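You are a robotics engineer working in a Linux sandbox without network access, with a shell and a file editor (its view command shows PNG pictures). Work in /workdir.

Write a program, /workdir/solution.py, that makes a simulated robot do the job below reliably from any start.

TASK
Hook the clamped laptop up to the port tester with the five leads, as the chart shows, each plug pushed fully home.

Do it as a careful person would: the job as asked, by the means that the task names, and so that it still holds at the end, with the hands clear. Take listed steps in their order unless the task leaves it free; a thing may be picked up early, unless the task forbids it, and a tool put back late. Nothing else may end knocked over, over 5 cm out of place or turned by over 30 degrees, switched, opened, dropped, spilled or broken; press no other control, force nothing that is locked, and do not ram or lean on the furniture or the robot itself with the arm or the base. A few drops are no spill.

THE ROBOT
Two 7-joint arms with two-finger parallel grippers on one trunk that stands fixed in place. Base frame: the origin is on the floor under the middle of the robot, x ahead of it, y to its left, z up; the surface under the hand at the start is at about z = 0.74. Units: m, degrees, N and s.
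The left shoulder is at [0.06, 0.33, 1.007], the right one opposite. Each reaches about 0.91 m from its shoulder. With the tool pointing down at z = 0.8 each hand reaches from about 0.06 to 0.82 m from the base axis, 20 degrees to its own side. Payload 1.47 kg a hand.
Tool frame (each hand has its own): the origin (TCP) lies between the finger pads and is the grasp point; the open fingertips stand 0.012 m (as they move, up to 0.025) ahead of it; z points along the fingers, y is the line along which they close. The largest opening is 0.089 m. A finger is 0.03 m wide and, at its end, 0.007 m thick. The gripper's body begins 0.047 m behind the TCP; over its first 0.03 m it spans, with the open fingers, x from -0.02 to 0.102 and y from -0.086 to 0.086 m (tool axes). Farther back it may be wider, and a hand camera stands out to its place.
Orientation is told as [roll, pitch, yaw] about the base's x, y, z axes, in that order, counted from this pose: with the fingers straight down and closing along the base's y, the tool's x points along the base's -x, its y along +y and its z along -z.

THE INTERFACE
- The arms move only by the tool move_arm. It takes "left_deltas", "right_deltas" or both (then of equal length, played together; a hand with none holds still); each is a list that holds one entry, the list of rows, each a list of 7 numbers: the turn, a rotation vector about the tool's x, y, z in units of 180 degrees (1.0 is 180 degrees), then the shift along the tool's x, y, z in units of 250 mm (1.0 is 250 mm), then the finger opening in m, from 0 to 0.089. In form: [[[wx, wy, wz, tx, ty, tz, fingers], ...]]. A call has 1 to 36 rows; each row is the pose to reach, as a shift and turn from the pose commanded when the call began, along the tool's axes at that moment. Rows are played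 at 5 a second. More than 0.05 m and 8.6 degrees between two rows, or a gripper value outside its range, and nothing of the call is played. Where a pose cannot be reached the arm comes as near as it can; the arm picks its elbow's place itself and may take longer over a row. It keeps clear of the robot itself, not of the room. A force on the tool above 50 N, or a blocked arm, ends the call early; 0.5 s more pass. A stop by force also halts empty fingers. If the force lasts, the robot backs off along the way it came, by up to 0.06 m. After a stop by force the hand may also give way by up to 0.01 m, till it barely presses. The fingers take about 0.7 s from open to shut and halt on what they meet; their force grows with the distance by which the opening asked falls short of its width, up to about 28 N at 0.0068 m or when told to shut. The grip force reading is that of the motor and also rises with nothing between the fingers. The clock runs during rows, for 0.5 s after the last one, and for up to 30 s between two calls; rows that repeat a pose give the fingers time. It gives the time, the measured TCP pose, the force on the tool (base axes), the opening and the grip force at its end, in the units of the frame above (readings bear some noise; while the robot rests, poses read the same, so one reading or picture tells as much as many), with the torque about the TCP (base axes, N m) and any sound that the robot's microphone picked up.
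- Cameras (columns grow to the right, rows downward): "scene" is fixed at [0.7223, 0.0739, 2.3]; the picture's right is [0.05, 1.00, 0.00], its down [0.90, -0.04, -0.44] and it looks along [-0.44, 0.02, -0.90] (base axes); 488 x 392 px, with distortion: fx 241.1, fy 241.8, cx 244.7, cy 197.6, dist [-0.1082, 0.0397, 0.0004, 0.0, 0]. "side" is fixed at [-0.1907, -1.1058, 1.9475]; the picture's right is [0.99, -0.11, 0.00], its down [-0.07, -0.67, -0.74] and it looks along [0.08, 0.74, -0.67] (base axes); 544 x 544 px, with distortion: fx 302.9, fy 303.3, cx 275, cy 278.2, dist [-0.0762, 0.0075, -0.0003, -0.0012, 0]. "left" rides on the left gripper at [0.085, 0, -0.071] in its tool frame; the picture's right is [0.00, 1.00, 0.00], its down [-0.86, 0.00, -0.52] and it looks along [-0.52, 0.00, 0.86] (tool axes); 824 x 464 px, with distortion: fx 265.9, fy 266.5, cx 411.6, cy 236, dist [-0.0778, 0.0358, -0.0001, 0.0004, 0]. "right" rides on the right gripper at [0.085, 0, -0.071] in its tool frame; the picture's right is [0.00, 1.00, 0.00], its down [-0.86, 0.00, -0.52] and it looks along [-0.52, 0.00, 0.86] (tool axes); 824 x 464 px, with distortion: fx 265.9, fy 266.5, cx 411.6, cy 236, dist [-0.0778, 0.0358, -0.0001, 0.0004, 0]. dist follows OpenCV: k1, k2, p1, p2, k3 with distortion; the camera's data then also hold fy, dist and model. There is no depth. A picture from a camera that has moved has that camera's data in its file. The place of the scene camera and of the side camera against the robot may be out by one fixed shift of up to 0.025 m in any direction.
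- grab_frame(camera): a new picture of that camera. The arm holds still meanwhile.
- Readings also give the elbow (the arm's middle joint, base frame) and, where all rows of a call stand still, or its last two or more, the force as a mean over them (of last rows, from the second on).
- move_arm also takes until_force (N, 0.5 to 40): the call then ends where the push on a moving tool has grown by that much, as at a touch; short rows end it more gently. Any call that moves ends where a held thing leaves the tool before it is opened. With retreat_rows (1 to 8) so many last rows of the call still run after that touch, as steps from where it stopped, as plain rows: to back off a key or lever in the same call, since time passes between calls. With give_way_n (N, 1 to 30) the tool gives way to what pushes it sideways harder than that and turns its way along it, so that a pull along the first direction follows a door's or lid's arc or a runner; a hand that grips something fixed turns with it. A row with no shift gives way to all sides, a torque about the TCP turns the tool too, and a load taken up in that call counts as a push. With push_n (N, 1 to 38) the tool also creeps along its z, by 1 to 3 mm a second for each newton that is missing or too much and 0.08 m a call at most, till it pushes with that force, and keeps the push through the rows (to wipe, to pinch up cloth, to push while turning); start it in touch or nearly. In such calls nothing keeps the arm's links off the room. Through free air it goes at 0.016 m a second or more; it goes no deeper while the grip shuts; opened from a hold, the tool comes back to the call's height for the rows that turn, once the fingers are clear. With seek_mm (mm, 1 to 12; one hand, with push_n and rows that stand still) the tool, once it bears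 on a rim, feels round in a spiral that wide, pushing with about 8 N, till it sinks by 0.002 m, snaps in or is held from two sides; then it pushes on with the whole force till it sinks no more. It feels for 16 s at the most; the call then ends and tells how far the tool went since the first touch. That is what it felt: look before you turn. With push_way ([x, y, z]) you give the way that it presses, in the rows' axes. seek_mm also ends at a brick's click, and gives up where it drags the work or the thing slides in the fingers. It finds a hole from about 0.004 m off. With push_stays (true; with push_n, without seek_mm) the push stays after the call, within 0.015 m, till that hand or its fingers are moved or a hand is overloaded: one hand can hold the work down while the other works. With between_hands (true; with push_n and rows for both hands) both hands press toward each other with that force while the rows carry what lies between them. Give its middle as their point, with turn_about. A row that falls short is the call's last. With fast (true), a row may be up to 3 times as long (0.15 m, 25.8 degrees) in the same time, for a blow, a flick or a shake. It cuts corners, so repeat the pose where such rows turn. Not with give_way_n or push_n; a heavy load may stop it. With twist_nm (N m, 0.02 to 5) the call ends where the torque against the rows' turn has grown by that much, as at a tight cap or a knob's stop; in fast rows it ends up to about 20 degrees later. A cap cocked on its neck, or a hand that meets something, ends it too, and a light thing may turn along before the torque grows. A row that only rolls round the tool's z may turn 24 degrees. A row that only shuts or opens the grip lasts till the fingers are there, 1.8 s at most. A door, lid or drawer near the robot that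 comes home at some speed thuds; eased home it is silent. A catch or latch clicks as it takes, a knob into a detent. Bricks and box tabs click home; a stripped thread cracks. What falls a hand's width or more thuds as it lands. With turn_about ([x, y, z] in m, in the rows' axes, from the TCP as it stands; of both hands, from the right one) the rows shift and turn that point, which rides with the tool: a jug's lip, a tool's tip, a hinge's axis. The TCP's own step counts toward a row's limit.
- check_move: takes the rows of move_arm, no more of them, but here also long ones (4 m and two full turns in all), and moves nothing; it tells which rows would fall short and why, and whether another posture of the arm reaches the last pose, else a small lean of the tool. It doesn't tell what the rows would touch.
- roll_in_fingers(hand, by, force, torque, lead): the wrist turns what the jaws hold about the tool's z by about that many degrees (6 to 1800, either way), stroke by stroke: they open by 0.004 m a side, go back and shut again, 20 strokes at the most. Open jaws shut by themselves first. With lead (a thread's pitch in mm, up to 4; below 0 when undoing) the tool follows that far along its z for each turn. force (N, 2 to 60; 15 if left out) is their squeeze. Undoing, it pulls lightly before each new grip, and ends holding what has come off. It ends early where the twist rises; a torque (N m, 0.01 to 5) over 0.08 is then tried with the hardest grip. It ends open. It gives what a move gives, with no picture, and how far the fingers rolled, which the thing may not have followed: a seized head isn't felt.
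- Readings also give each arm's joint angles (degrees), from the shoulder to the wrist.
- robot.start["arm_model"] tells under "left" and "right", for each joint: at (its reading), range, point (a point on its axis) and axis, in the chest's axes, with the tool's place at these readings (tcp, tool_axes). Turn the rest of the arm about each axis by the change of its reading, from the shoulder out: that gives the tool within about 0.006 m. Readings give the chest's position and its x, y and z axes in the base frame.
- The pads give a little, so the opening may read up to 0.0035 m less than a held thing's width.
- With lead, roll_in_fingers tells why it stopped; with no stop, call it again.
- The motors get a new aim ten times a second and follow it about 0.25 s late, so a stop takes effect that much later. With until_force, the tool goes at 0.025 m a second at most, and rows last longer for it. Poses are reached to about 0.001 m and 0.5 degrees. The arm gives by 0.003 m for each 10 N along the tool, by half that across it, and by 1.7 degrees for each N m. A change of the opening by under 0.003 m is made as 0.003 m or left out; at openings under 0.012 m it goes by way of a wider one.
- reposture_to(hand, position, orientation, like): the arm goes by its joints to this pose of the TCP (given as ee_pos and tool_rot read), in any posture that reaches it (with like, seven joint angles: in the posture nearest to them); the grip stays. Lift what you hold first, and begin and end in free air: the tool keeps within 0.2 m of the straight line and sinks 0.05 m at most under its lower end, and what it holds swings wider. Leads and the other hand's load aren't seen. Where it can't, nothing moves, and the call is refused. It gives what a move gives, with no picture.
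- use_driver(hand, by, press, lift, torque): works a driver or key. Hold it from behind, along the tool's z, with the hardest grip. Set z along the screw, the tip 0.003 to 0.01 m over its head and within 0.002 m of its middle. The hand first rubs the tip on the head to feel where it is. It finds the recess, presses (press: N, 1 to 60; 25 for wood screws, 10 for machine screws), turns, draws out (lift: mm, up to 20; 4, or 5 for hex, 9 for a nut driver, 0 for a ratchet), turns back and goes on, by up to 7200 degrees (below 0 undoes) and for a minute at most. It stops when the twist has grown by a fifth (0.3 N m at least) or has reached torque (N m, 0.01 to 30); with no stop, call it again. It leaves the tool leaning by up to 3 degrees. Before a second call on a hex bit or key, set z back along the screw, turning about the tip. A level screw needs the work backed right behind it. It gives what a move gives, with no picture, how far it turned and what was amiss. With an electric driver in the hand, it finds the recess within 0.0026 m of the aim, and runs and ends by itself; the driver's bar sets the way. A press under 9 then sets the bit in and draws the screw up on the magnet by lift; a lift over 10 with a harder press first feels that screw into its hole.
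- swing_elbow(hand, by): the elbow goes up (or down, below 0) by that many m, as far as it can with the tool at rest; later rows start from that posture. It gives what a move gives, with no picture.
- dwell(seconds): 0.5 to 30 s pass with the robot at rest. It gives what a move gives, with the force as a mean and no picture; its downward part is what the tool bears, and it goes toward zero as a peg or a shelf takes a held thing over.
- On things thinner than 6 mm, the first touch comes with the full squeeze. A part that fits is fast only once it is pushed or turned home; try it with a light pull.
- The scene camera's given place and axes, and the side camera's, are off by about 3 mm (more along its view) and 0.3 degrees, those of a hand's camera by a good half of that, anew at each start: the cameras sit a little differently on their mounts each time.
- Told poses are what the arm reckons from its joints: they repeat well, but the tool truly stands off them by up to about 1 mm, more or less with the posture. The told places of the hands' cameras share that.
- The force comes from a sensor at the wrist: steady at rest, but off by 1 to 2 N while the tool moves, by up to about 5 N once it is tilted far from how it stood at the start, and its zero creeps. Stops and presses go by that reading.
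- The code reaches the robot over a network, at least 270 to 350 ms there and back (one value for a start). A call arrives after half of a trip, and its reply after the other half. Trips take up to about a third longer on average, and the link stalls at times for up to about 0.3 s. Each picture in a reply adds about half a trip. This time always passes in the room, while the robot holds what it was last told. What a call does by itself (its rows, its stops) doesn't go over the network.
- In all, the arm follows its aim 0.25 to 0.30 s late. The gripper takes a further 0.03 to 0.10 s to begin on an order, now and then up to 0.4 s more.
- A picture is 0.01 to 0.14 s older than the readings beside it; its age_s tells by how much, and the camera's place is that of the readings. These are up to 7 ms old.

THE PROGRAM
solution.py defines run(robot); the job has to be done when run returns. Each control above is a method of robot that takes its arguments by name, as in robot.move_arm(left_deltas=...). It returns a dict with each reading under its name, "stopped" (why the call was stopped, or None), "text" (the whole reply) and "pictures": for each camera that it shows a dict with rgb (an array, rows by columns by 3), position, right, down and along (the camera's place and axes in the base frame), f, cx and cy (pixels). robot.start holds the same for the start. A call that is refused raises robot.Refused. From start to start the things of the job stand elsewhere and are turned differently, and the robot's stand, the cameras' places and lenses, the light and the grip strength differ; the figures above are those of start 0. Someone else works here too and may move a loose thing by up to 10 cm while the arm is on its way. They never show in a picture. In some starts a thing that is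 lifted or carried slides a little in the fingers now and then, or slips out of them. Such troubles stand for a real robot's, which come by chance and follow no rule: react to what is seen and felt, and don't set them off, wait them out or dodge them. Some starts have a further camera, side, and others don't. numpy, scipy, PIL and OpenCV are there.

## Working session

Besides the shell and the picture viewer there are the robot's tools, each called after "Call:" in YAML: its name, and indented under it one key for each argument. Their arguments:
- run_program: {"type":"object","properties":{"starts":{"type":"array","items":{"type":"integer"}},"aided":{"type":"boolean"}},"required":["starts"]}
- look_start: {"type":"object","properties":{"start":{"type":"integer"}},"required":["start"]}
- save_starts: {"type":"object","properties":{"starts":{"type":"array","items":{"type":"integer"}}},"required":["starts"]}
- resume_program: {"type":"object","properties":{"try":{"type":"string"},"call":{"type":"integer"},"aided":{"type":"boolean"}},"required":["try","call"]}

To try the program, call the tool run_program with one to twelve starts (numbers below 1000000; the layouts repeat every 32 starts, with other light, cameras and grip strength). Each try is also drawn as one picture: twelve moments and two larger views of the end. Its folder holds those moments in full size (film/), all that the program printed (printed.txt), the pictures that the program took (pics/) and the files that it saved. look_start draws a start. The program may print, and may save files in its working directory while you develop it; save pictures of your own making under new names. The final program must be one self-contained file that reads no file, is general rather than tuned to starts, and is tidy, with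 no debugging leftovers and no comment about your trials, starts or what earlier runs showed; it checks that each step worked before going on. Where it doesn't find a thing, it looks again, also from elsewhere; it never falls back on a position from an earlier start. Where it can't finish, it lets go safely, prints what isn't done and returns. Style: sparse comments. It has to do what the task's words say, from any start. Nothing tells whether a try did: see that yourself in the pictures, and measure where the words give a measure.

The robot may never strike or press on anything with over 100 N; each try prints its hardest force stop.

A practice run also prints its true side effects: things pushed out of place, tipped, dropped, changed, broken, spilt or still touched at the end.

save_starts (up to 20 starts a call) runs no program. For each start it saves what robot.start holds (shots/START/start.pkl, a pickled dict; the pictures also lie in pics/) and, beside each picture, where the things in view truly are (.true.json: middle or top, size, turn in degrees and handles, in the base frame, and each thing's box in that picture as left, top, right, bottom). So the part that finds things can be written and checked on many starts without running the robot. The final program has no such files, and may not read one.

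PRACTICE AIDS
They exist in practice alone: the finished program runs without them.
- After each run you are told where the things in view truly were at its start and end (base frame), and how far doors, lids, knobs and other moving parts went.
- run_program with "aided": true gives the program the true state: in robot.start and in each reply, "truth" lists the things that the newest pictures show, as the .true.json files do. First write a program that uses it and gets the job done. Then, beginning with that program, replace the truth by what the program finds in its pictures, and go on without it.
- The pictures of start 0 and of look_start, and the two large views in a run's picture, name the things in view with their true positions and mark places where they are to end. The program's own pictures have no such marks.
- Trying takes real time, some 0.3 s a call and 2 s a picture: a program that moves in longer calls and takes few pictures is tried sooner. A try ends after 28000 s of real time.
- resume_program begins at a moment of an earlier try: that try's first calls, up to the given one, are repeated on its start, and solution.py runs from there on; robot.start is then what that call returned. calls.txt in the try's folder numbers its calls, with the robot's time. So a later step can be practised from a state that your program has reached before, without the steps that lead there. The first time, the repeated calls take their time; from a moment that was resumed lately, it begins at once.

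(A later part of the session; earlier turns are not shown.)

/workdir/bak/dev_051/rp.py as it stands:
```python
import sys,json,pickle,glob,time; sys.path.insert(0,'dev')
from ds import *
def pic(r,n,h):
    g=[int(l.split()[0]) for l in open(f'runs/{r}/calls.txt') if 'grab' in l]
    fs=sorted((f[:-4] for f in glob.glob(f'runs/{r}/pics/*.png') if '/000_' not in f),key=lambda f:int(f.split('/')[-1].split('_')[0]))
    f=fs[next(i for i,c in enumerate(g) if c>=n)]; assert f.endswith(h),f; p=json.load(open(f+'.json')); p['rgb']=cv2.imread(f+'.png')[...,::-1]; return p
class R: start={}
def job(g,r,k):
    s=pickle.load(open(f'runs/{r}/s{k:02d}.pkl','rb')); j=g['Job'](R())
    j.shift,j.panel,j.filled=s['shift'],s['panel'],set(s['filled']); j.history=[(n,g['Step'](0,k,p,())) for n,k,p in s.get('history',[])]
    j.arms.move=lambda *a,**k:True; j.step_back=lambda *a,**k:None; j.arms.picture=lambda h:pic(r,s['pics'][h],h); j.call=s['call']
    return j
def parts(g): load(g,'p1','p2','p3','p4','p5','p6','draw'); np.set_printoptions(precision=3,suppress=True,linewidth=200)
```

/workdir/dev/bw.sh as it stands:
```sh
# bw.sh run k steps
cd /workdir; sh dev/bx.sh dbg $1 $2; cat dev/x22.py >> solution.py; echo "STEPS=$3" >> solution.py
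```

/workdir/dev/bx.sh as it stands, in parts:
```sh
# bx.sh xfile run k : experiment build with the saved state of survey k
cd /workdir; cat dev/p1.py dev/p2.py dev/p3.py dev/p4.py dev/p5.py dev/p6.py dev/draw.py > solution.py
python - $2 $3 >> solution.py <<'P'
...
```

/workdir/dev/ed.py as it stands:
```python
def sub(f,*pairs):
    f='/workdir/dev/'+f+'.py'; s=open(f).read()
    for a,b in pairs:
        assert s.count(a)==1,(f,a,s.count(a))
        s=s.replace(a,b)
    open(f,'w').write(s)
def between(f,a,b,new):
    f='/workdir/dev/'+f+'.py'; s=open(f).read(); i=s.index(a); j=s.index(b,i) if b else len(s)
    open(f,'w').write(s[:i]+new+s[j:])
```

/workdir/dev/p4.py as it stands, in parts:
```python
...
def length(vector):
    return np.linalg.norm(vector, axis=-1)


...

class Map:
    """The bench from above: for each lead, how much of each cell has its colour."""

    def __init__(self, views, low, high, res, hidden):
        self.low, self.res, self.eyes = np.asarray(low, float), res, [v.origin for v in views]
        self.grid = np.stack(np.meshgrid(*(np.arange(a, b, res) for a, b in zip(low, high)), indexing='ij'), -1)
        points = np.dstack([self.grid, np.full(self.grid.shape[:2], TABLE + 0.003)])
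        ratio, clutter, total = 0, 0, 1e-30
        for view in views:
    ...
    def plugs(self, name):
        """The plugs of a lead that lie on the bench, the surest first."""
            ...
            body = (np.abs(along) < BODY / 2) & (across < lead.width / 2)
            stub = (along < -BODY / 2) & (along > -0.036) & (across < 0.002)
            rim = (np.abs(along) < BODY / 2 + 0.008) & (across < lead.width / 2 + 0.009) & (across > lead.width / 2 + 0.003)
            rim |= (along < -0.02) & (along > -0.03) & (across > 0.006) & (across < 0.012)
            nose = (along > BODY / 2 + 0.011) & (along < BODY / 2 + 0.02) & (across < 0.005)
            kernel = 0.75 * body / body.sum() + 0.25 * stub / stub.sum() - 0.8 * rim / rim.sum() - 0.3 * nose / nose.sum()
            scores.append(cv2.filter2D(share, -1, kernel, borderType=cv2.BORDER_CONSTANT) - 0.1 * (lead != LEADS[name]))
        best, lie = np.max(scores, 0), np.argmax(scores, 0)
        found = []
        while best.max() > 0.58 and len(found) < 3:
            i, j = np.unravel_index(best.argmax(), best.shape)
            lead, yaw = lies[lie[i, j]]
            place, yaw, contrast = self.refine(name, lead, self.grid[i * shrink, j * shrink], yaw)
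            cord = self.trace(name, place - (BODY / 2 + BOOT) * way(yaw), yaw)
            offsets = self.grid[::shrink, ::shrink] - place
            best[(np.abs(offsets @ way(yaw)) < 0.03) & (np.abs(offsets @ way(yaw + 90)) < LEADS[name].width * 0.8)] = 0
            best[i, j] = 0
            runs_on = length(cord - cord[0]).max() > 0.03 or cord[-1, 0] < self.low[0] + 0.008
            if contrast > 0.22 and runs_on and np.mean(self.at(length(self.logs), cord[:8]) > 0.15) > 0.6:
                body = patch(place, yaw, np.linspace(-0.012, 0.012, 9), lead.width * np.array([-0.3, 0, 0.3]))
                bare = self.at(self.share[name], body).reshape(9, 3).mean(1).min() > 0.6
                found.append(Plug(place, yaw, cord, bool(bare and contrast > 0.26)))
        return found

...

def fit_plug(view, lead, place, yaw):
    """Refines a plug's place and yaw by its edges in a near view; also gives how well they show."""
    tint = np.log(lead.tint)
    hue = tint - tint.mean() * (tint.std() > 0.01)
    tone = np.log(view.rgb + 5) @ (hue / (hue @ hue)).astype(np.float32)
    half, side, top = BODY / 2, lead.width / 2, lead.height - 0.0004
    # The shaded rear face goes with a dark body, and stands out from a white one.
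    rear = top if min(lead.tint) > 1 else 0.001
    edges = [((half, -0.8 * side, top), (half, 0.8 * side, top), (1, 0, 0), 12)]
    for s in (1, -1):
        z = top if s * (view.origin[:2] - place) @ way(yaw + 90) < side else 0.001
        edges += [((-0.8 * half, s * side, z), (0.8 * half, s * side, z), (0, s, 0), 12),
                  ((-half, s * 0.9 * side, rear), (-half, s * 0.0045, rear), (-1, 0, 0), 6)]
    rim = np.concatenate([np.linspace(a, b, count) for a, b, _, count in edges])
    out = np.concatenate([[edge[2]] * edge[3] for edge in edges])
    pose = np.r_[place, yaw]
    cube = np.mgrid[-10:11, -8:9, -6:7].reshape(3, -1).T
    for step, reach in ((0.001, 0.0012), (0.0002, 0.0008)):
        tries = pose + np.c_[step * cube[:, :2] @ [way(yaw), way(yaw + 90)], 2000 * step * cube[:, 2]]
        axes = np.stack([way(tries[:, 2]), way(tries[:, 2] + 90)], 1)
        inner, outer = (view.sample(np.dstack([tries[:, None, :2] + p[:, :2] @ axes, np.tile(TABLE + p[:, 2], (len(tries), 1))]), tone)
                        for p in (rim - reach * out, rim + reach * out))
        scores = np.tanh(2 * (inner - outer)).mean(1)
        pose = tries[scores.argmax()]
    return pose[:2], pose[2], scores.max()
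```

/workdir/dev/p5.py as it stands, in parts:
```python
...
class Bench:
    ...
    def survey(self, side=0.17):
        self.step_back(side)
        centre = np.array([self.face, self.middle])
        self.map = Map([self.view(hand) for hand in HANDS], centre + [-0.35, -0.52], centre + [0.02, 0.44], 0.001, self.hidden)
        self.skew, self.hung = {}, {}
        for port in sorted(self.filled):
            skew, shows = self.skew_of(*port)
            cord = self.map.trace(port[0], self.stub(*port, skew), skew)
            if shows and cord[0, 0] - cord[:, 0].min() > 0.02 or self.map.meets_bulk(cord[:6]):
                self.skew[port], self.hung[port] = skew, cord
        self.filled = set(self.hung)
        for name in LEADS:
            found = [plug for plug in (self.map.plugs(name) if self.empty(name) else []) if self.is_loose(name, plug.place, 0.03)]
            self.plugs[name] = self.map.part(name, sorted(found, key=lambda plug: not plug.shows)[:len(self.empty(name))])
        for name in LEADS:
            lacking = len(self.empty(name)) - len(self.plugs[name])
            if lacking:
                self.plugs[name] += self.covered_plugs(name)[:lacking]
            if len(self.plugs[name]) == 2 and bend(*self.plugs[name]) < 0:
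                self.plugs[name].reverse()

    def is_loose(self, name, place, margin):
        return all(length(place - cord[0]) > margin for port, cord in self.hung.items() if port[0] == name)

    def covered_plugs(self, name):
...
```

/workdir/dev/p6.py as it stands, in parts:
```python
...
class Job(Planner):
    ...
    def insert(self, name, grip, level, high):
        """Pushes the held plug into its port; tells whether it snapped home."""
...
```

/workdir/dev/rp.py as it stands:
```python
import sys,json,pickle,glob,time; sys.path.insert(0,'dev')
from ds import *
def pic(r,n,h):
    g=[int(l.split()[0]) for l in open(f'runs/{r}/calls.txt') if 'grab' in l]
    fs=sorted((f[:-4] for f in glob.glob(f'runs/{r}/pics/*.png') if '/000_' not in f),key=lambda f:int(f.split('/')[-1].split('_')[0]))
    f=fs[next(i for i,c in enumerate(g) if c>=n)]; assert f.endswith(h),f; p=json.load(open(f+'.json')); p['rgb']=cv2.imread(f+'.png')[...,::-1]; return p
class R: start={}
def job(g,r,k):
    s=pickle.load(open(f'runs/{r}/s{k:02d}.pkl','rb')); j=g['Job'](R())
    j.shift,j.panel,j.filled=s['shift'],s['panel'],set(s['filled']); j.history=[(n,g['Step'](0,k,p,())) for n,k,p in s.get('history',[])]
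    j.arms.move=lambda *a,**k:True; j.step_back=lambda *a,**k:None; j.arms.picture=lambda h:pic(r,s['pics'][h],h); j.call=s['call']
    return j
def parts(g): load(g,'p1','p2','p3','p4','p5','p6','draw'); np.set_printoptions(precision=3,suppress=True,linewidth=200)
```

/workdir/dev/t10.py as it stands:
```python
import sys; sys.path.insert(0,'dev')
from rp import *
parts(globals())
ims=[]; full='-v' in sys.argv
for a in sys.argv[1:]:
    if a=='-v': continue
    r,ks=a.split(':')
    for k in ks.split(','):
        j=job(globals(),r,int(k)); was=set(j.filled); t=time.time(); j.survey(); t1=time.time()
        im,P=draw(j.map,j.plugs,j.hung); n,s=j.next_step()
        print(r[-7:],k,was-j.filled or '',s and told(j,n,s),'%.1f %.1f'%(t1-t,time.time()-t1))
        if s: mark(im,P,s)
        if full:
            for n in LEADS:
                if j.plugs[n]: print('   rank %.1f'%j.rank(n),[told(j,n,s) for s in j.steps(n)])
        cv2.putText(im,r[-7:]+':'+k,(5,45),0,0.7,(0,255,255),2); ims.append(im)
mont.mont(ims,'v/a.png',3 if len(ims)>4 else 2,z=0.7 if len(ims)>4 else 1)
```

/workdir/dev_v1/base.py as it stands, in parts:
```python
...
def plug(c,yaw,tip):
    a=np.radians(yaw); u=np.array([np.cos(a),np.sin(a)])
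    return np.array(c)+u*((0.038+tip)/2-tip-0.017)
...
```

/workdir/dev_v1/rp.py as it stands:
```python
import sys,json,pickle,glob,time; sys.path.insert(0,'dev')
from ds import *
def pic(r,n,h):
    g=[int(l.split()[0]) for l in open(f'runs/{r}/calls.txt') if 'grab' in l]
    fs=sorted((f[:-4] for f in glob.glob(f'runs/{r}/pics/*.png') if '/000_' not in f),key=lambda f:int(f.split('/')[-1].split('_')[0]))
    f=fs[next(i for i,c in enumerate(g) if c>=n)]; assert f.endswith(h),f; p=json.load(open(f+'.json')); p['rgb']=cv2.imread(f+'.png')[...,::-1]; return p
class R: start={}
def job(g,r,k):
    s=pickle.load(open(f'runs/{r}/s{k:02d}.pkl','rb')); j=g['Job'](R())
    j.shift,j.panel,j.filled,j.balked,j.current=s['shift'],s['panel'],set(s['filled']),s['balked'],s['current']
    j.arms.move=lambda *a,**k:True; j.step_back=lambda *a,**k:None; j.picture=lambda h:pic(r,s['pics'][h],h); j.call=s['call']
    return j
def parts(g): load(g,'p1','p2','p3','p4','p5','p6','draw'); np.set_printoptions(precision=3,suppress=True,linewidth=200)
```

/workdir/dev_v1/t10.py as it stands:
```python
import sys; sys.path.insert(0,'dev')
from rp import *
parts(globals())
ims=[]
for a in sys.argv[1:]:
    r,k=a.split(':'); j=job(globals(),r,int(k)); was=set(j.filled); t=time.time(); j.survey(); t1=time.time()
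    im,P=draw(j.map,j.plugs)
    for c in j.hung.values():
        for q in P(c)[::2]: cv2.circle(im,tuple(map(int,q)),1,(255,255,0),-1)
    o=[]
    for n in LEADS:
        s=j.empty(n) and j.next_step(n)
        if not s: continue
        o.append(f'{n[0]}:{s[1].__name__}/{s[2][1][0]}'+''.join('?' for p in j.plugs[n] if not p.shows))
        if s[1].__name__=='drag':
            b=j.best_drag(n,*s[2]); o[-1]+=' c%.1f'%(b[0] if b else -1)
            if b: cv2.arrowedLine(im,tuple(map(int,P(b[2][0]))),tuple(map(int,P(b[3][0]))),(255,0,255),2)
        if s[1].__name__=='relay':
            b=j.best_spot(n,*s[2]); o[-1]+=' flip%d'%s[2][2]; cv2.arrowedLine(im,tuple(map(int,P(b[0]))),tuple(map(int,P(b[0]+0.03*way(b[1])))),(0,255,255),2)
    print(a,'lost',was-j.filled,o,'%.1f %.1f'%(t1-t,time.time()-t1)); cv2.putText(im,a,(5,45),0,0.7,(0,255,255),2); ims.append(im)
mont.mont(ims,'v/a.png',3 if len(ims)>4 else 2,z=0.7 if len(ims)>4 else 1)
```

View /workdir/v/a.png

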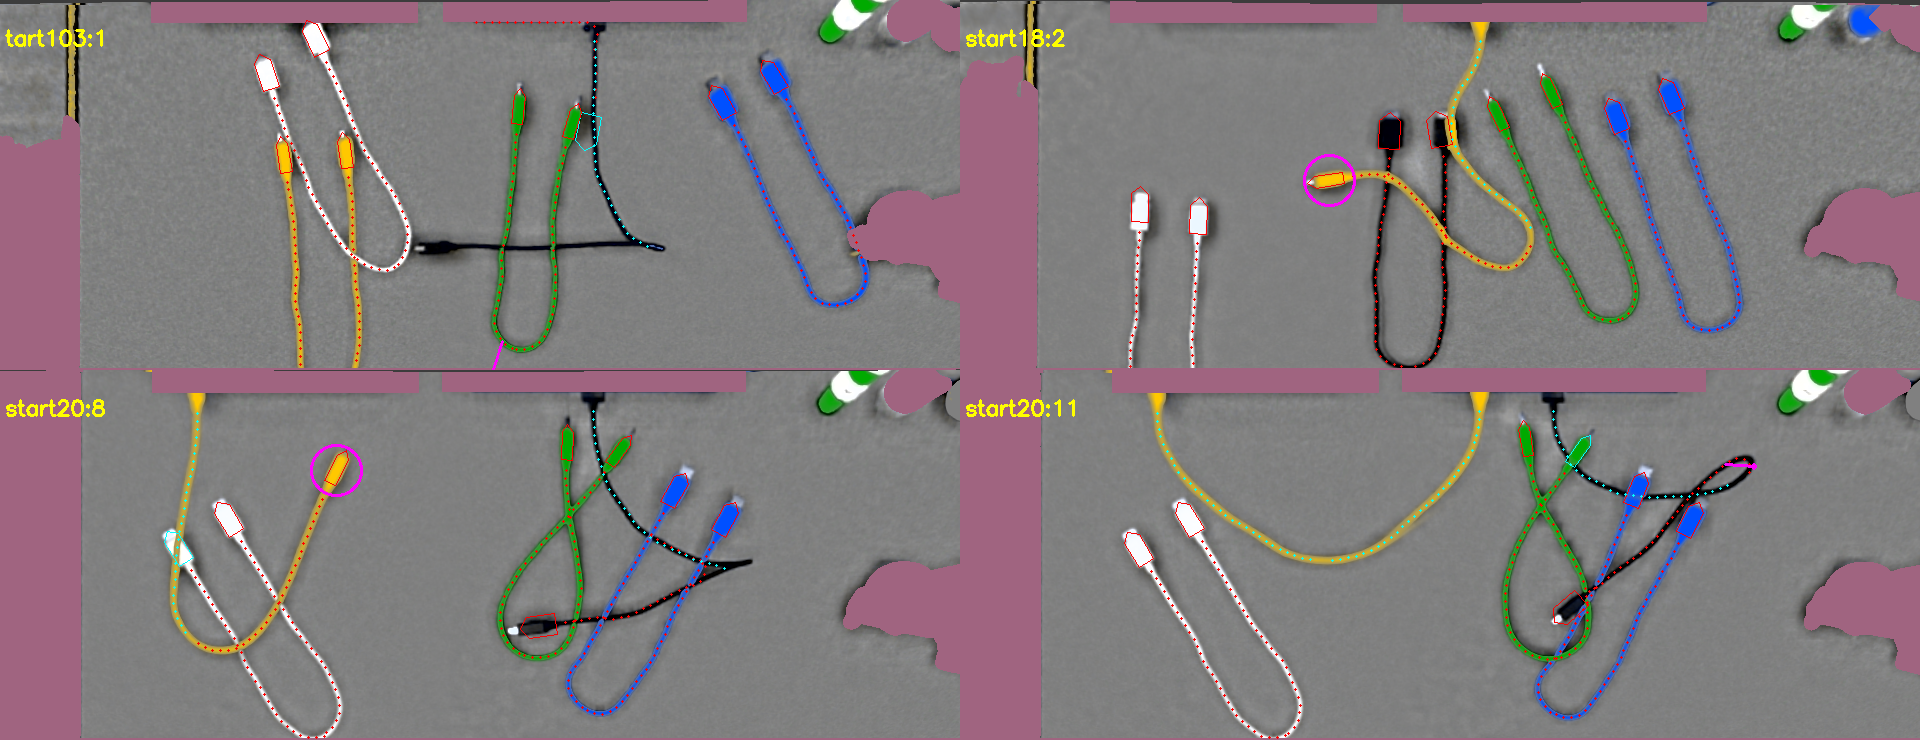

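```bash
cd /workdir; cat > dev/t34.py <<'E'
import sys; sys.path.insert(0,'dev')
from rp import *
parts(globals())
src=open('dev/p4.py').read().replace("        found = []\n        while best.max() > 0.58","        found = []\n        while best.max() > 0.4").replace("            runs_on =","            print(name,'%.2f'%np.max(scores,0)[i,j],lead.width,place,int(yaw),'%.2f'%contrast,len(cord))\n            runs_on =")
j=job(globals(),'038_start103',1); j.survey(); m=j.map
exec(src[src.index('class Map'):src.index('def fit_plug')]); Map.plugs(m,'video')
c=((np.array([j.face-0.225,j.middle-0.0])-m.low)/m.res).astype(int); sl=np.s_[c[0]-40:c[0]+40,c[1]-60:c[1]+60]
im=np.hstack([np.dstack([m.share['video'][sl]*255]*3),np.clip(128*np.exp(m.logs[sl])[...,::-1],0,255)])[::-1,::-1]
cv2.imwrite('v/a.png',cv2.resize(im.astype(np.uint8),None,fx=5,fy=5))
E
python dev/t34.py
```

```text
video 0.61 0.021 [ 0.576 -0.045] 168 0.29 51
video 0.60 0.021 [0.453 0.109] 100 0.24 58
video 0.55 0.012 [ 0.464 -0.087] -83 0.25 53
```

View /workdir/v/a.png

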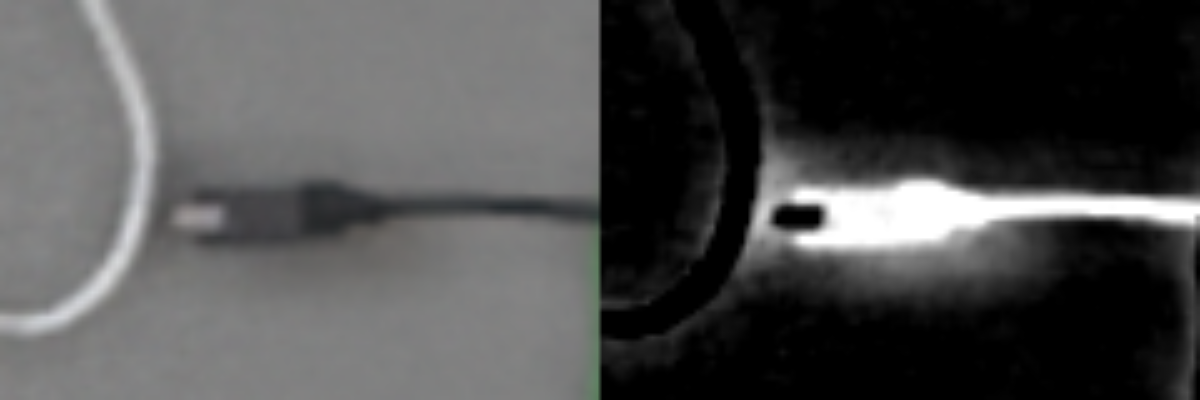

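```bash
cd /workdir; grep -n "is_loose" dev/*.py | cut -c1-80; python - <<'E'
import sys; sys.path.insert(0,'dev')
from ed import *
sub('p5',("if self.is_loose(name, plug.place, 0.03)]","if self.is_loose(name, plug)]"),
("""    def is_loose(self, name, place, margin):
        return all(length(place - cord[0]) > margin for port, cord in self.hung.items() if port[0] == name)
""","""    def is_loose(self, name, plug):
        \"\"\"Whether this is neither a plug in its port nor a shadow along that plug's cord.\"\"\"
        return all(length(plug.place - cord[0]) > 0.03 and distance.cdist(plug.cord[:8], cord[:40]).min(1).max() > 0.003
                   for port, cord in self.hung.items() if port[0] == name)
"""))
E
python dev/t10.py 038_start103:1 051_start20:9 044_start132:20,40; sh dev/bw.sh 051_start16 10 1; awk '/def push/,/def plug_in/' dev/p6.py
```

```text
dev/p5.py:157:            found = [plug for plug in (self.map.plugs(name) if sel
dev/p5.py:166:    def is_loose(self, name, place, margin):
dev/t12.py:12:        if not j.is_loose(n,p.place,0.03): continue
tart103 1  drag video c1.7 right (0.23 -0.16 -88)>(0.22 -0.19 -88) 1.9 0.4
start20 9  drag video c6.3 right (0.22 -0.21 -61)>(0.15 -0.26 -39) 1.7 0.4
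tart132 20  drag video c4.7 right (0.22 0.03 -81)>(0.13 0.07 -89) 2.0 0.5
tart132 40  relay video c1.5 (0.16 0.04 104) ('left', 0, -15)  >(0.23 0.00 -35) 2.0 0.5
    def push(self, hand, force, rock=0):
        """Pushes at the panel, rocking by so many degrees about the plug's nose, then eases off; gives how far ahead the tool came."""
        arms, ahead = self.arms, heading(self.panel[hand][3])[0]
        forward = ahead @ arms.pose(hand)[1]
        angles = rock * np.sin(np.radians(np.arange(30, 721 if rock else 301, 30)))
        arms.play({hand: np.outer(angles / 180, [0, 1, 0, 0, 0, 0])}, push_n=force, push_way=forward.tolist(),
                  turn_about=(0.028 * forward + [0, 0, FINGER - 0.003]).tolist())
        depth = arms.pose(hand)[0] @ ahead
        arms.shift(hand, min(0, arms.reading[hand + '_force'] @ ahead) / ARM_STIFFNESS * ahead, step=0.004)
        return depth

    def enter(self, name, hand, before, turn):
        """Tries spots round a port till the plug gives under a light push, as it does in the mouth but not on the rim."""
        arms, (ahead, left) = self.arms, heading(self.panel[hand][3])
        for across, up in PECKS:
            if not arms.move({hand: (before + across * left + up * UP, turn)}, step=0.005, until_force=5, settle=1):
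                break
            arms.shift(hand, (STAND_OFF + 0.008) * ahead, step=0.001, until_force=4)
            touch = arms.pose(hand)[0] @ ahead
            if self.push(hand, 15) > touch + 0.0017:
                return True
            if not self.holds(hand, LEADS[name].width):
                break
            arms.shift(hand, -0.006 * ahead, step=0.004)
        return False

    def insert(self, name, grip, level, high):
        """Pushes the held plug into its port; tells whether it snapped home."""
        lead, arms, hand = LEADS[name], self.arms, grip.hand
        ahead, turn = heading(self.panel[hand][3])[0], attitude(self.panel[hand][3], LEAN)
        home = np.r_[self.port(name, hand), level + PORT_HEIGHT - lead.height / 2] - (BODY / 2 + grip.back + FINGER * turn[0, 2]) * ahead
        before, snaps = home - (lead.tip + STAND_OFF) * ahead, arms.sounds.count('snap')

        def under_way():
            return arms.sounds.count('snap') == snaps and self.holds(hand, lead.width)

        if high:
            arms.move({hand: (np.r_[(arms.pose(hand)[0] + before)[:2] / 2, TABLE + 0.21], turn)}, step=0.03)
        if not (arms.move({hand: (before + 0.06 * UP, turn)}, step=0.03) and self.holds(hand, lead.width)):
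            return False
        if self.enter(name, hand, before, turn):
            for force in (21, 25, 29, 29, 35):
                if under_way() and (arms.pose(hand)[0] - home) @ ahead > grip.back - 0.003:
                    # The fingers have met the panel first: take the plug farther back.
                    arms.grip(hand, lead.width + 0.004)
                    arms.shift(hand, -0.007 * ahead, step=0.01, settle=1)
                    arms.grip(hand, 0)
                if under_way():
                    self.push(hand, force, ROCK)
        if arms.sounds.count('snap') > snaps:
            self.seats[name, hand] = (arms.pose(hand)[0] + (grip.back - 0.012) * ahead, turn)
            return True
        arms.shift(hand, (before - arms.pose(hand)[0]) @ ahead * ahead, step=0.004)
        arms.shift(hand, 0.06 * UP - 0.005 * ahead, step=0.02)
        return False

    def plug_in(self, name, plug, grip, detour=()):call 163
```

Call:
resume_program:
  try: "runs/051_start16"
  call: 163

```text
start 16: the program ran to its end; ended at 442 s after 31 calls; force stops 0; side effects: none; picture: runs/053_start16/film.png
truly, at the start (base frame, m): power lead middle [0.414, 0.166, 0.743]; power plug middle [0.551, 0.167, 0.746], turned -102.0 degrees; power plug middle [0.539, 0.11, 0.746], turned -102.0 degrees; network lead middle [0.4, -0.225, 0.744]; network plug middle [0.536, -0.198, 0.747], turned -88.0 degrees; network plug middle [0.536, -0.256, 0.747], turned -91.0 degrees; video lead middle [0.386, 0.0, 0.743]; video plug middle [0.512, 0.055, 0.746], turned -79.0 degrees; video plug middle [0.523, -0.002, 0.746], turned -79.0 degrees; data lead middle [0.472, 0.299, 0.743]; data plug middle [0.606, 0.331, 0.745], turned -89.0 degrees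; data plug middle [0.607, 0.273, 0.745], turned -89.0 degrees; sound lead middle [0.385, -0.15, 0.744]; sound plug middle [0.507, -0.069, 0.745], turned -63.0 degrees; sound plug middle [0.514, -0.125, 0.745], turned -68.0 degrees
truly, at the end (base frame, m): power lead middle [0.519, 0.079, 0.762]; power plug middle [0.621, 0.242, 0.782], turned -90.0 degrees; power plug middle [0.621, -0.084, 0.782], turned -90.0 degrees; network lead middle [0.422, -0.139, 0.751]; network plug middle [0.598, -0.091, 0.75], turned 121.0 degrees; network plug middle [0.356, 0.022, 0.747], turned -180.0 degrees; video lead middle [0.521, 0.012, 0.757]; video plug middle [0.62, 0.176, 0.782], turned -90.0 degrees; video plug middle [0.62, -0.15, 0.782], turned -89.0 degrees; data lead middle [0.472, 0.298, 0.743]; data plug middle [0.606, 0.331, 0.745], turned -89.0 degrees; data plug middle [0.607, 0.273, 0.745], turned -89.0 degrees; sound lead middle [0.53, -0.07, 0.761]; sound plug middle [0.623, 0.11, 0.782], turned -90.0 degrees; sound plug middle [0.623, -0.249, 0.782], turned -90.0 degrees; swab tube middle [0.625, -0.387, 0.784], turned -90.0 degrees
6 filled  Ln4~!!
```

```bash
cd /workdir; cut -c1-170 runs/053_start16/log.txt; python - <<'E'
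import cv2,glob,numpy as np
fs=sorted(glob.glob('/workdir/runs/053_start16/pics/*_right.png'),key=lambda f:int(f.split('/')[-1].split('_')[0])); print(fs)
a=cv2.imread(fs[1])[0:400,212:612]; m=cv2.imread('/workdir/runs/053_start16/m00.png'); m2=cv2.imread('/workdir/runs/053_start16/m01.png')
cv2.imwrite('/workdir/v/a.png',np.hstack([cv2.resize(a,(740,740)),np.vstack([m,m2])[:740]]))
E
```

```text
0 t=367 call 3 LIFT network c3.5 right 0.03 (0.21 -0.20 -10) via (0.21 -0.20 0) tail (0.27 0.02 0)
    fit_plug 0.85 
   push 15 from [8.5 0.2 0.5] by [ 8.7  0.7 -0.4]  [-1.8, 1.3, 0.7] None
   !! opening 0.0
   !! opening 0.0
   !! opening 0.0
   !! opening 0.0
   !! opening 0.0
   !! opening 0.0
   !! opening 0.0
   !! opening 0.0
   !! opening 0.0
   !! insert failed
['/workdir/runs/053_start16/pics/203_right.png', '/workdir/runs/053_start16/pics/205_right.png', '/workdir/runs/053_start16/pics/234_right.png']
```

View /workdir/v/a.png

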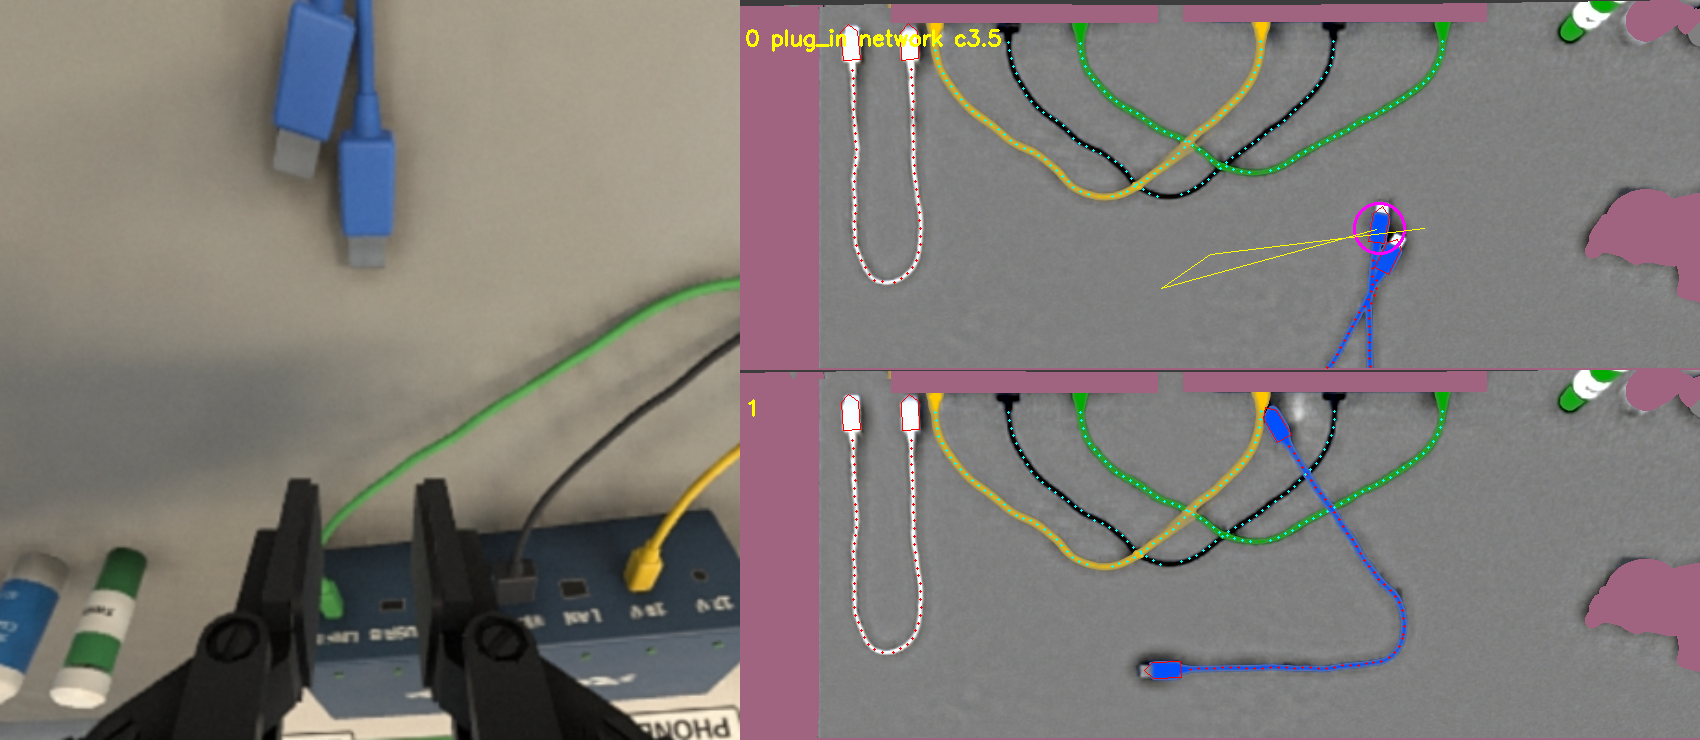

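```bash
cd /workdir; wc -l dev/p?.py; cat dev/p6.py
```

```text
  135 dev/p1.py
   66 dev/p2.py
   32 dev/p3.py
  247 dev/p4.py
  423 dev/p5.py
  260 dev/p6.py
 1163 total


def grasp_pose(place, yaw, grip):
    """Leaning fingers reach down to the bench; upright ones stay above the cords beside a plug."""
    turn = attitude(yaw + grip.flip, grip.pitch)
    return np.r_[place - grip.back * way(yaw + grip.flip), TABLE + (0.0044 if grip.pitch else 0.003)] - FINGER * turn[:, 2], turn


class Job(Planner):
    """Carries the steps out."""

    def __init__(self, robot):
        super().__init__(robot)
        self.seats, self.tipped = {}, {}

    def approach(self, hand, place, turn):
        """Brings one hand to a pose over the bench while the other steps aside."""
        goals = {hand: (place, turn), OTHER[hand]: (np.array([0.38, -0.52 * SIDE[hand], 1.1]), attitude(-20 * SIDE[hand]))}
        return self.arms.move(goals, settle=1) or self.arms.move({hand: goals[hand]}, settle=1)

    def lower(self, hand, place, turn):
        """Sets the fingers down by feel; tells how far above the aim they came to rest."""
        self.arms.move({hand: (place + 0.02 * UP, turn)})
        self.arms.move({hand: (place, turn)}, step=0.004, until_force=5, settle=1)
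        return self.arms.pose(hand)[0][2] - place[2]

    def let_go(self, hand, opening):
        self.arms.grip(hand, opening)
        self.arms.shift(hand, [-0.01, 0, TABLE + 0.13 - self.arms.pose(hand)[0][2]])

    def holds(self, hand, *widths):
        return self.arms.opening[hand] == 0 and any(abs(self.arms.reading[hand + '_opening'] - width) < 0.0013 for width in widths)

    def pick(self, name, plug, grip):
        """Takes a plug up, flat or on its side; gives the TCP's height at which it had lain, or None."""
        lead, arms, hand, yaw = LEADS[name], self.arms, grip.hand, plug.yaw + grip.flip
        arms.opening[hand] = lead.width + 2 * GRIP_GAP
        over = next((p for p in plug.place + np.outer([0.05, 0.025], way(yaw)) if self.can_work(hand, p, yaw, grip.pitch)), plug.place)
        if not self.approach(hand, np.r_[over, TABLE + 0.115], attitude(yaw, grip.pitch)):
            return None
        view = self.view(hand)
        for stance in stances(name):
            *lie, contrast = fit_plug(view, stance, plug.place, plug.yaw)
            if contrast > 0.45:
                break
        else:
            return None
        place, turn = grasp_pose(*lie, grip)
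        rest = self.lower(hand, place + np.r_[grip.run_in * way(lie[1]), 0], turn)
        if rest < 0.003 and (not grip.run_in or arms.move({hand: (place + (rest + 0.001) * UP, turn)}, step=0.004, until_force=7, settle=1)):
            arms.grip(hand, 0)
        level = arms.pose(hand)[0][2]
        if self.holds(hand, lead.width, lead.height):
            arms.shift(hand, np.r_[-0.02 * way(plug.yaw), 0.11], step=0.03)
        if self.holds(hand, lead.width, lead.height):
            return level
        self.let_go(hand, lead.width + 2 * GRIP_GAP)
        return None

    def hand_over(self, name, giver, level, taker):
        """Passes a plug that was on its side to the other hand, which takes it by its edges; gives that grip's level."""
        lead, arms = LEADS[name], self.arms
        meeting = np.array([self.face - 0.22, self.middle, TABLE + 0.13])
        place, turn = grasp_pose(np.zeros(2), 0, taker)

        def rolled(hand, offset, turn):
            roll = Rotation.from_euler('x', -45 * SIDE[hand], degrees=True).as_matrix()
            return meeting + roll @ offset, roll @ turn

        give = rolled(giver.hand, [-giver.back, 0, level - TABLE - lead.width / 2], attitude())
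        take = rolled(taker.hand, place - (TABLE + lead.height / 2) * UP, turn)
        arms.opening[taker.hand] = lead.width + 0.014
        if (arms.move({giver.hand: give}, step=0.03, settle=1) and arms.move({taker.hand: (take[0] - 0.08 * take[1][:, 2], take[1])})
                and arms.move({taker.hand: take}, step=0.005, until_force=4, settle=1)):
            arms.grip(taker.hand, 0)
        passed = self.holds(taker.hand, lead.width)
        leaves = giver.hand if passed else taker.hand
        arms.grip(leaves, lead.width + 0.014)
        arms.shift(leaves, -0.08 * arms.pose(leaves)[1][:, 2], step=0.02)
        self.approach(OTHER[leaves], meeting, turn)
        return place[2] if passed else None

    def put_down(self, name, grip, level, spot):
        place, turn = grasp_pose(*spot, grip)
        if self.arms.reading[grip.hand + '_opening'] > 0.002:
            halfway = attitude((self.arms.reading[grip.hand + '_tool_rot'][2] + wrap(spot[1] + grip.flip)) / 2, grip.pitch)
            self.arms.move({grip.hand: (np.r_[(self.arms.pose(grip.hand)[0] + place)[:2] / 2, level + 0.11], halfway)}, step=0.03)
            # Coming from behind leaves the cord trailing, not folded under the plug.
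            behind = place[:2] - 0.08 * way(spot[1])
            self.arms.move({grip.hand: (np.r_[behind if self.slack(name, behind, LEAD_SPAN - 0.05) else place[:2], level + 0.08], turn)}, step=0.03)
            self.lower(grip.hand, np.r_[place[:2], level + 0.0005], turn)
        self.let_go(grip.hand, LEADS[name].width + 2 * GRIP_GAP)

    def relay(self, name, plug, grip, spot):
        level = self.pick(name, plug, grip)
        if level is not None:
            self.put_down(name, grip, level, spot)

    def push(self, hand, force, rock=0):
        """Pushes at the panel, rocking by so many degrees about the plug's nose, then eases off; gives how far ahead the tool came."""
        arms, ahead = self.arms, heading(self.panel[hand][3])[0]
        forward = ahead @ arms.pose(hand)[1]
        angles = rock * np.sin(np.radians(np.arange(30, 721 if rock else 301, 30)))
        arms.play({hand: np.outer(angles / 180, [0, 1, 0, 0, 0, 0])}, push_n=force, push_way=forward.tolist(),
                  turn_about=(0.028 * forward + [0, 0, FINGER - 0.003]).tolist())
        depth = arms.pose(hand)[0] @ ahead
        arms.shift(hand, min(0, arms.reading[hand + '_force'] @ ahead) / ARM_STIFFNESS * ahead, step=0.004)
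        return depth

    def enter(self, name, hand, before, turn):
        """Tries spots round a port till the plug gives under a light push, as it does in the mouth but not on the rim."""
        arms, (ahead, left) = self.arms, heading(self.panel[hand][3])
        for across, up in PECKS:
            if not arms.move({hand: (before + across * left + up * UP, turn)}, step=0.005, until_force=5, settle=1):
                break
            arms.shift(hand, (STAND_OFF + 0.008) * ahead, step=0.001, until_force=4)
            touch = arms.pose(hand)[0] @ ahead
            if self.push(hand, 15) > touch + 0.0017:
                return True
            if not self.holds(hand, LEADS[name].width):
                break
            arms.shift(hand, -0.006 * ahead, step=0.004)
        return False

    def insert(self, name, grip, level, high):
        """Pushes the held plug into its port; tells whether it snapped home."""
        lead, arms, hand = LEADS[name], self.arms, grip.hand
        ahead, turn = heading(self.panel[hand][3])[0], attitude(self.panel[hand][3], LEAN)
        home = np.r_[self.port(name, hand), level + PORT_HEIGHT - lead.height / 2] - (BODY / 2 + grip.back + FINGER * turn[0, 2]) * ahead
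        before, snaps = home - (lead.tip + STAND_OFF) * ahead, arms.sounds.count('snap')

        def under_way():
            return arms.sounds.count('snap') == snaps and self.holds(hand, lead.width)

        if high:
            arms.move({hand: (np.r_[(arms.pose(hand)[0] + before)[:2] / 2, TABLE + 0.21], turn)}, step=0.03)
        if not (arms.move({hand: (before + 0.06 * UP, turn)}, step=0.03) and self.holds(hand, lead.width)):
            return False
        if self.enter(name, hand, before, turn):
            for force in (21, 25, 29, 29, 35):
                if under_way() and (arms.pose(hand)[0] - home) @ ahead > grip.back - 0.003:
                    # The fingers have met the panel first: take the plug farther back.
                    arms.grip(hand, lead.width + 0.004)
                    arms.shift(hand, -0.007 * ahead, step=0.01, settle=1)
                    arms.grip(hand, 0)
                if under_way():
                    self.push(hand, force, ROCK)
        if arms.sounds.count('snap') > snaps:
            self.seats[name, hand] = (arms.pose(hand)[0] + (grip.back - 0.012) * ahead, turn)
            return True
        arms.shift(hand, (before - arms.pose(hand)[0]) @ ahead * ahead, step=0.004)
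        arms.shift(hand, 0.06 * UP - 0.005 * ahead, step=0.02)
        return False

    def plug_in(self, name, plug, grip, detour=()):
        lead, hand = LEADS[name], grip.hand
        if length(self.tipped.pop(name, np.inf) - plug.place) < 0.04 and self.can_work(OTHER[hand], plug.place, plug.yaw, 0):
            grip = Grip(OTHER[hand], 0, 0, -0.02)
        level = self.pick(name, plug, grip)
        if level is None:
            return
        if grip.hand != hand and not self.holds(grip.hand, lead.width):
            taker = Grip(hand, back=0.013)
            taken = self.hand_over(name, grip, level, taker)
            if taken is not None:
                grip, level = taker, taken
        for pose in detour:
            if self.holds(hand, lead.width):
                self.arms.move({hand: pose}, step=0.016, settle=7)
        if not self.holds(hand, lead.width):
            spot = self.spare_spot(name, plug, grip, OTHER[grip.hand])
            if not self.holds(grip.hand, lead.width):
                self.tipped[name] = spot[0]
            self.put_down(name, grip, level, spot)
        # A second plug is carried high to take its cord over the bench, unless that would lift another cord along.
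        elif self.insert(name, grip, level, len(self.empty(name)) == 1 and not self.pinned(name, plug)):
            self.filled.add((name, hand))
            self.let_go(hand, lead.width + 2 * GRIP_GAP)
        else:
            self.put_down(name, grip, level, self.spare_spot(name, plug, grip, hand))

    def press_again(self, name, hand):
        """Sets a plug straight in its port and pushes it home; counts the port as empty if the fingers find nothing there."""
        arms, width, skew = self.arms, LEADS[name].width, self.skew[name, hand]
        (place, turn), mouth = self.seats[name, hand], np.r_[self.port(name, hand), 0]
        arms.opening[hand] = width + 2 * GRIP_GAP
        for angle in (skew, 0) if abs(skew) > 5 else (0,):
            swing = Rotation.from_euler('z', angle, degrees=True).as_matrix()
            askew = mouth + swing @ (place - mouth), swing @ turn
            if self.approach(hand, askew[0] + 0.07 * UP, askew[1]) and arms.move({hand: askew}, step=0.005, until_force=5, settle=1):
                if arms.grip(hand, 0) < width / 2:
                    self.filled.remove((name, hand))
                elif self.holds(hand, width):
                    arms.move({hand: (place, turn)}, step=0.002)
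                    self.push(hand, 29)
                break
        self.let_go(hand, width + 2 * GRIP_GAP)

    def drag(self, name, hand, start, end, lift):
        arms, turn, level = self.arms, attitude(start[1]), TABLE + FINGER - 0.0003
        arms.opening[hand] = PINCH_OPENING
        if not self.approach(hand, np.r_[start[0], TABLE + 0.12], turn):
            return
        if self.lower(hand, np.r_[start[0], level], turn) < 0.0025 and 0.001 < arms.grip(hand, 0) < 0.005:
            route = [(start[0], lift, turn), (end[0], lift, attitude(end[1])), (end[0], 0.008, attitude(end[1]))]
            for place, height, turn in route[:2 + (lift > 0.008)]:
                if not arms.move({hand: (np.r_[place, level + height], turn)}, step=0.008, until_force=4):
                    break
        self.let_go(hand, PINCH_OPENING)

    def look_for_step(self):
        for side in (0.17, 0.27, 0.12):
            self.survey(side)
            name, step = self.next_step()
            if step or not any(map(self.empty, LEADS)):
                break
        return name, step

    def work(self):
        pressed, pops = False, 0
        for _ in range(MOST_STEPS):
            name, step = self.look_for_step()
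            if step and self.arms.sounds.count('pop') == pops:
                self.history.append((name, step))
                getattr(self, step.kind)(name, *step.details)
                pressed &= step.kind == 'press_again'
            elif pressed and not step:
                return
            else:
                # A tug on a cord can ease a plug out of its latch and leave it in its port.
                for port in sorted(self.filled, key=lambda port: port[1]):
                    self.press_again(*port)
                pressed, pops = True, self.arms.sounds.count('pop')
        self.survey()

    def stand_down(self):
        """Sets down what a hand still holds, and raises both hands."""
        for hand in HANDS:
            if self.arms.opening[hand] == 0:
                self.arms.shift(hand, (TABLE + FINGER - self.arms.pose(hand)[0][2]) * UP, step=0.004, until_force=4)
                self.let_go(hand, self.arms.reading[hand + '_opening'] + 2 * GRIP_GAP)
            self.arms.shift(hand, max(0, TABLE + 0.25 - self.arms.pose(hand)[0][2]) * UP)


def run(robot):
    job = Job(robot)
    try:
        if job.find_panels():
            job.work()
        else:
            print('The ports were not found.')
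    except robot.Refused as refusal:
        print('A move was refused:', refusal)
    finally:
        job.stand_down()
    for name, lead in LEADS.items():
        for hand in (hand for hand in HANDS if hand in job.empty(name) or abs(job.skew.get((name, hand), 0)) > MOST_SKEW):
            print(f'Not done: the {name} lead is not home in the {DEVICE[hand]}, port {lead.ports[hand == "right"]}.')
        if any(port[0] == name and job.map.meets_bulk(cord) for port, cord in job.hung.items()):
            print(f'Not right: the {name} lead is caught in something loose and has drawn it out of place.')
```

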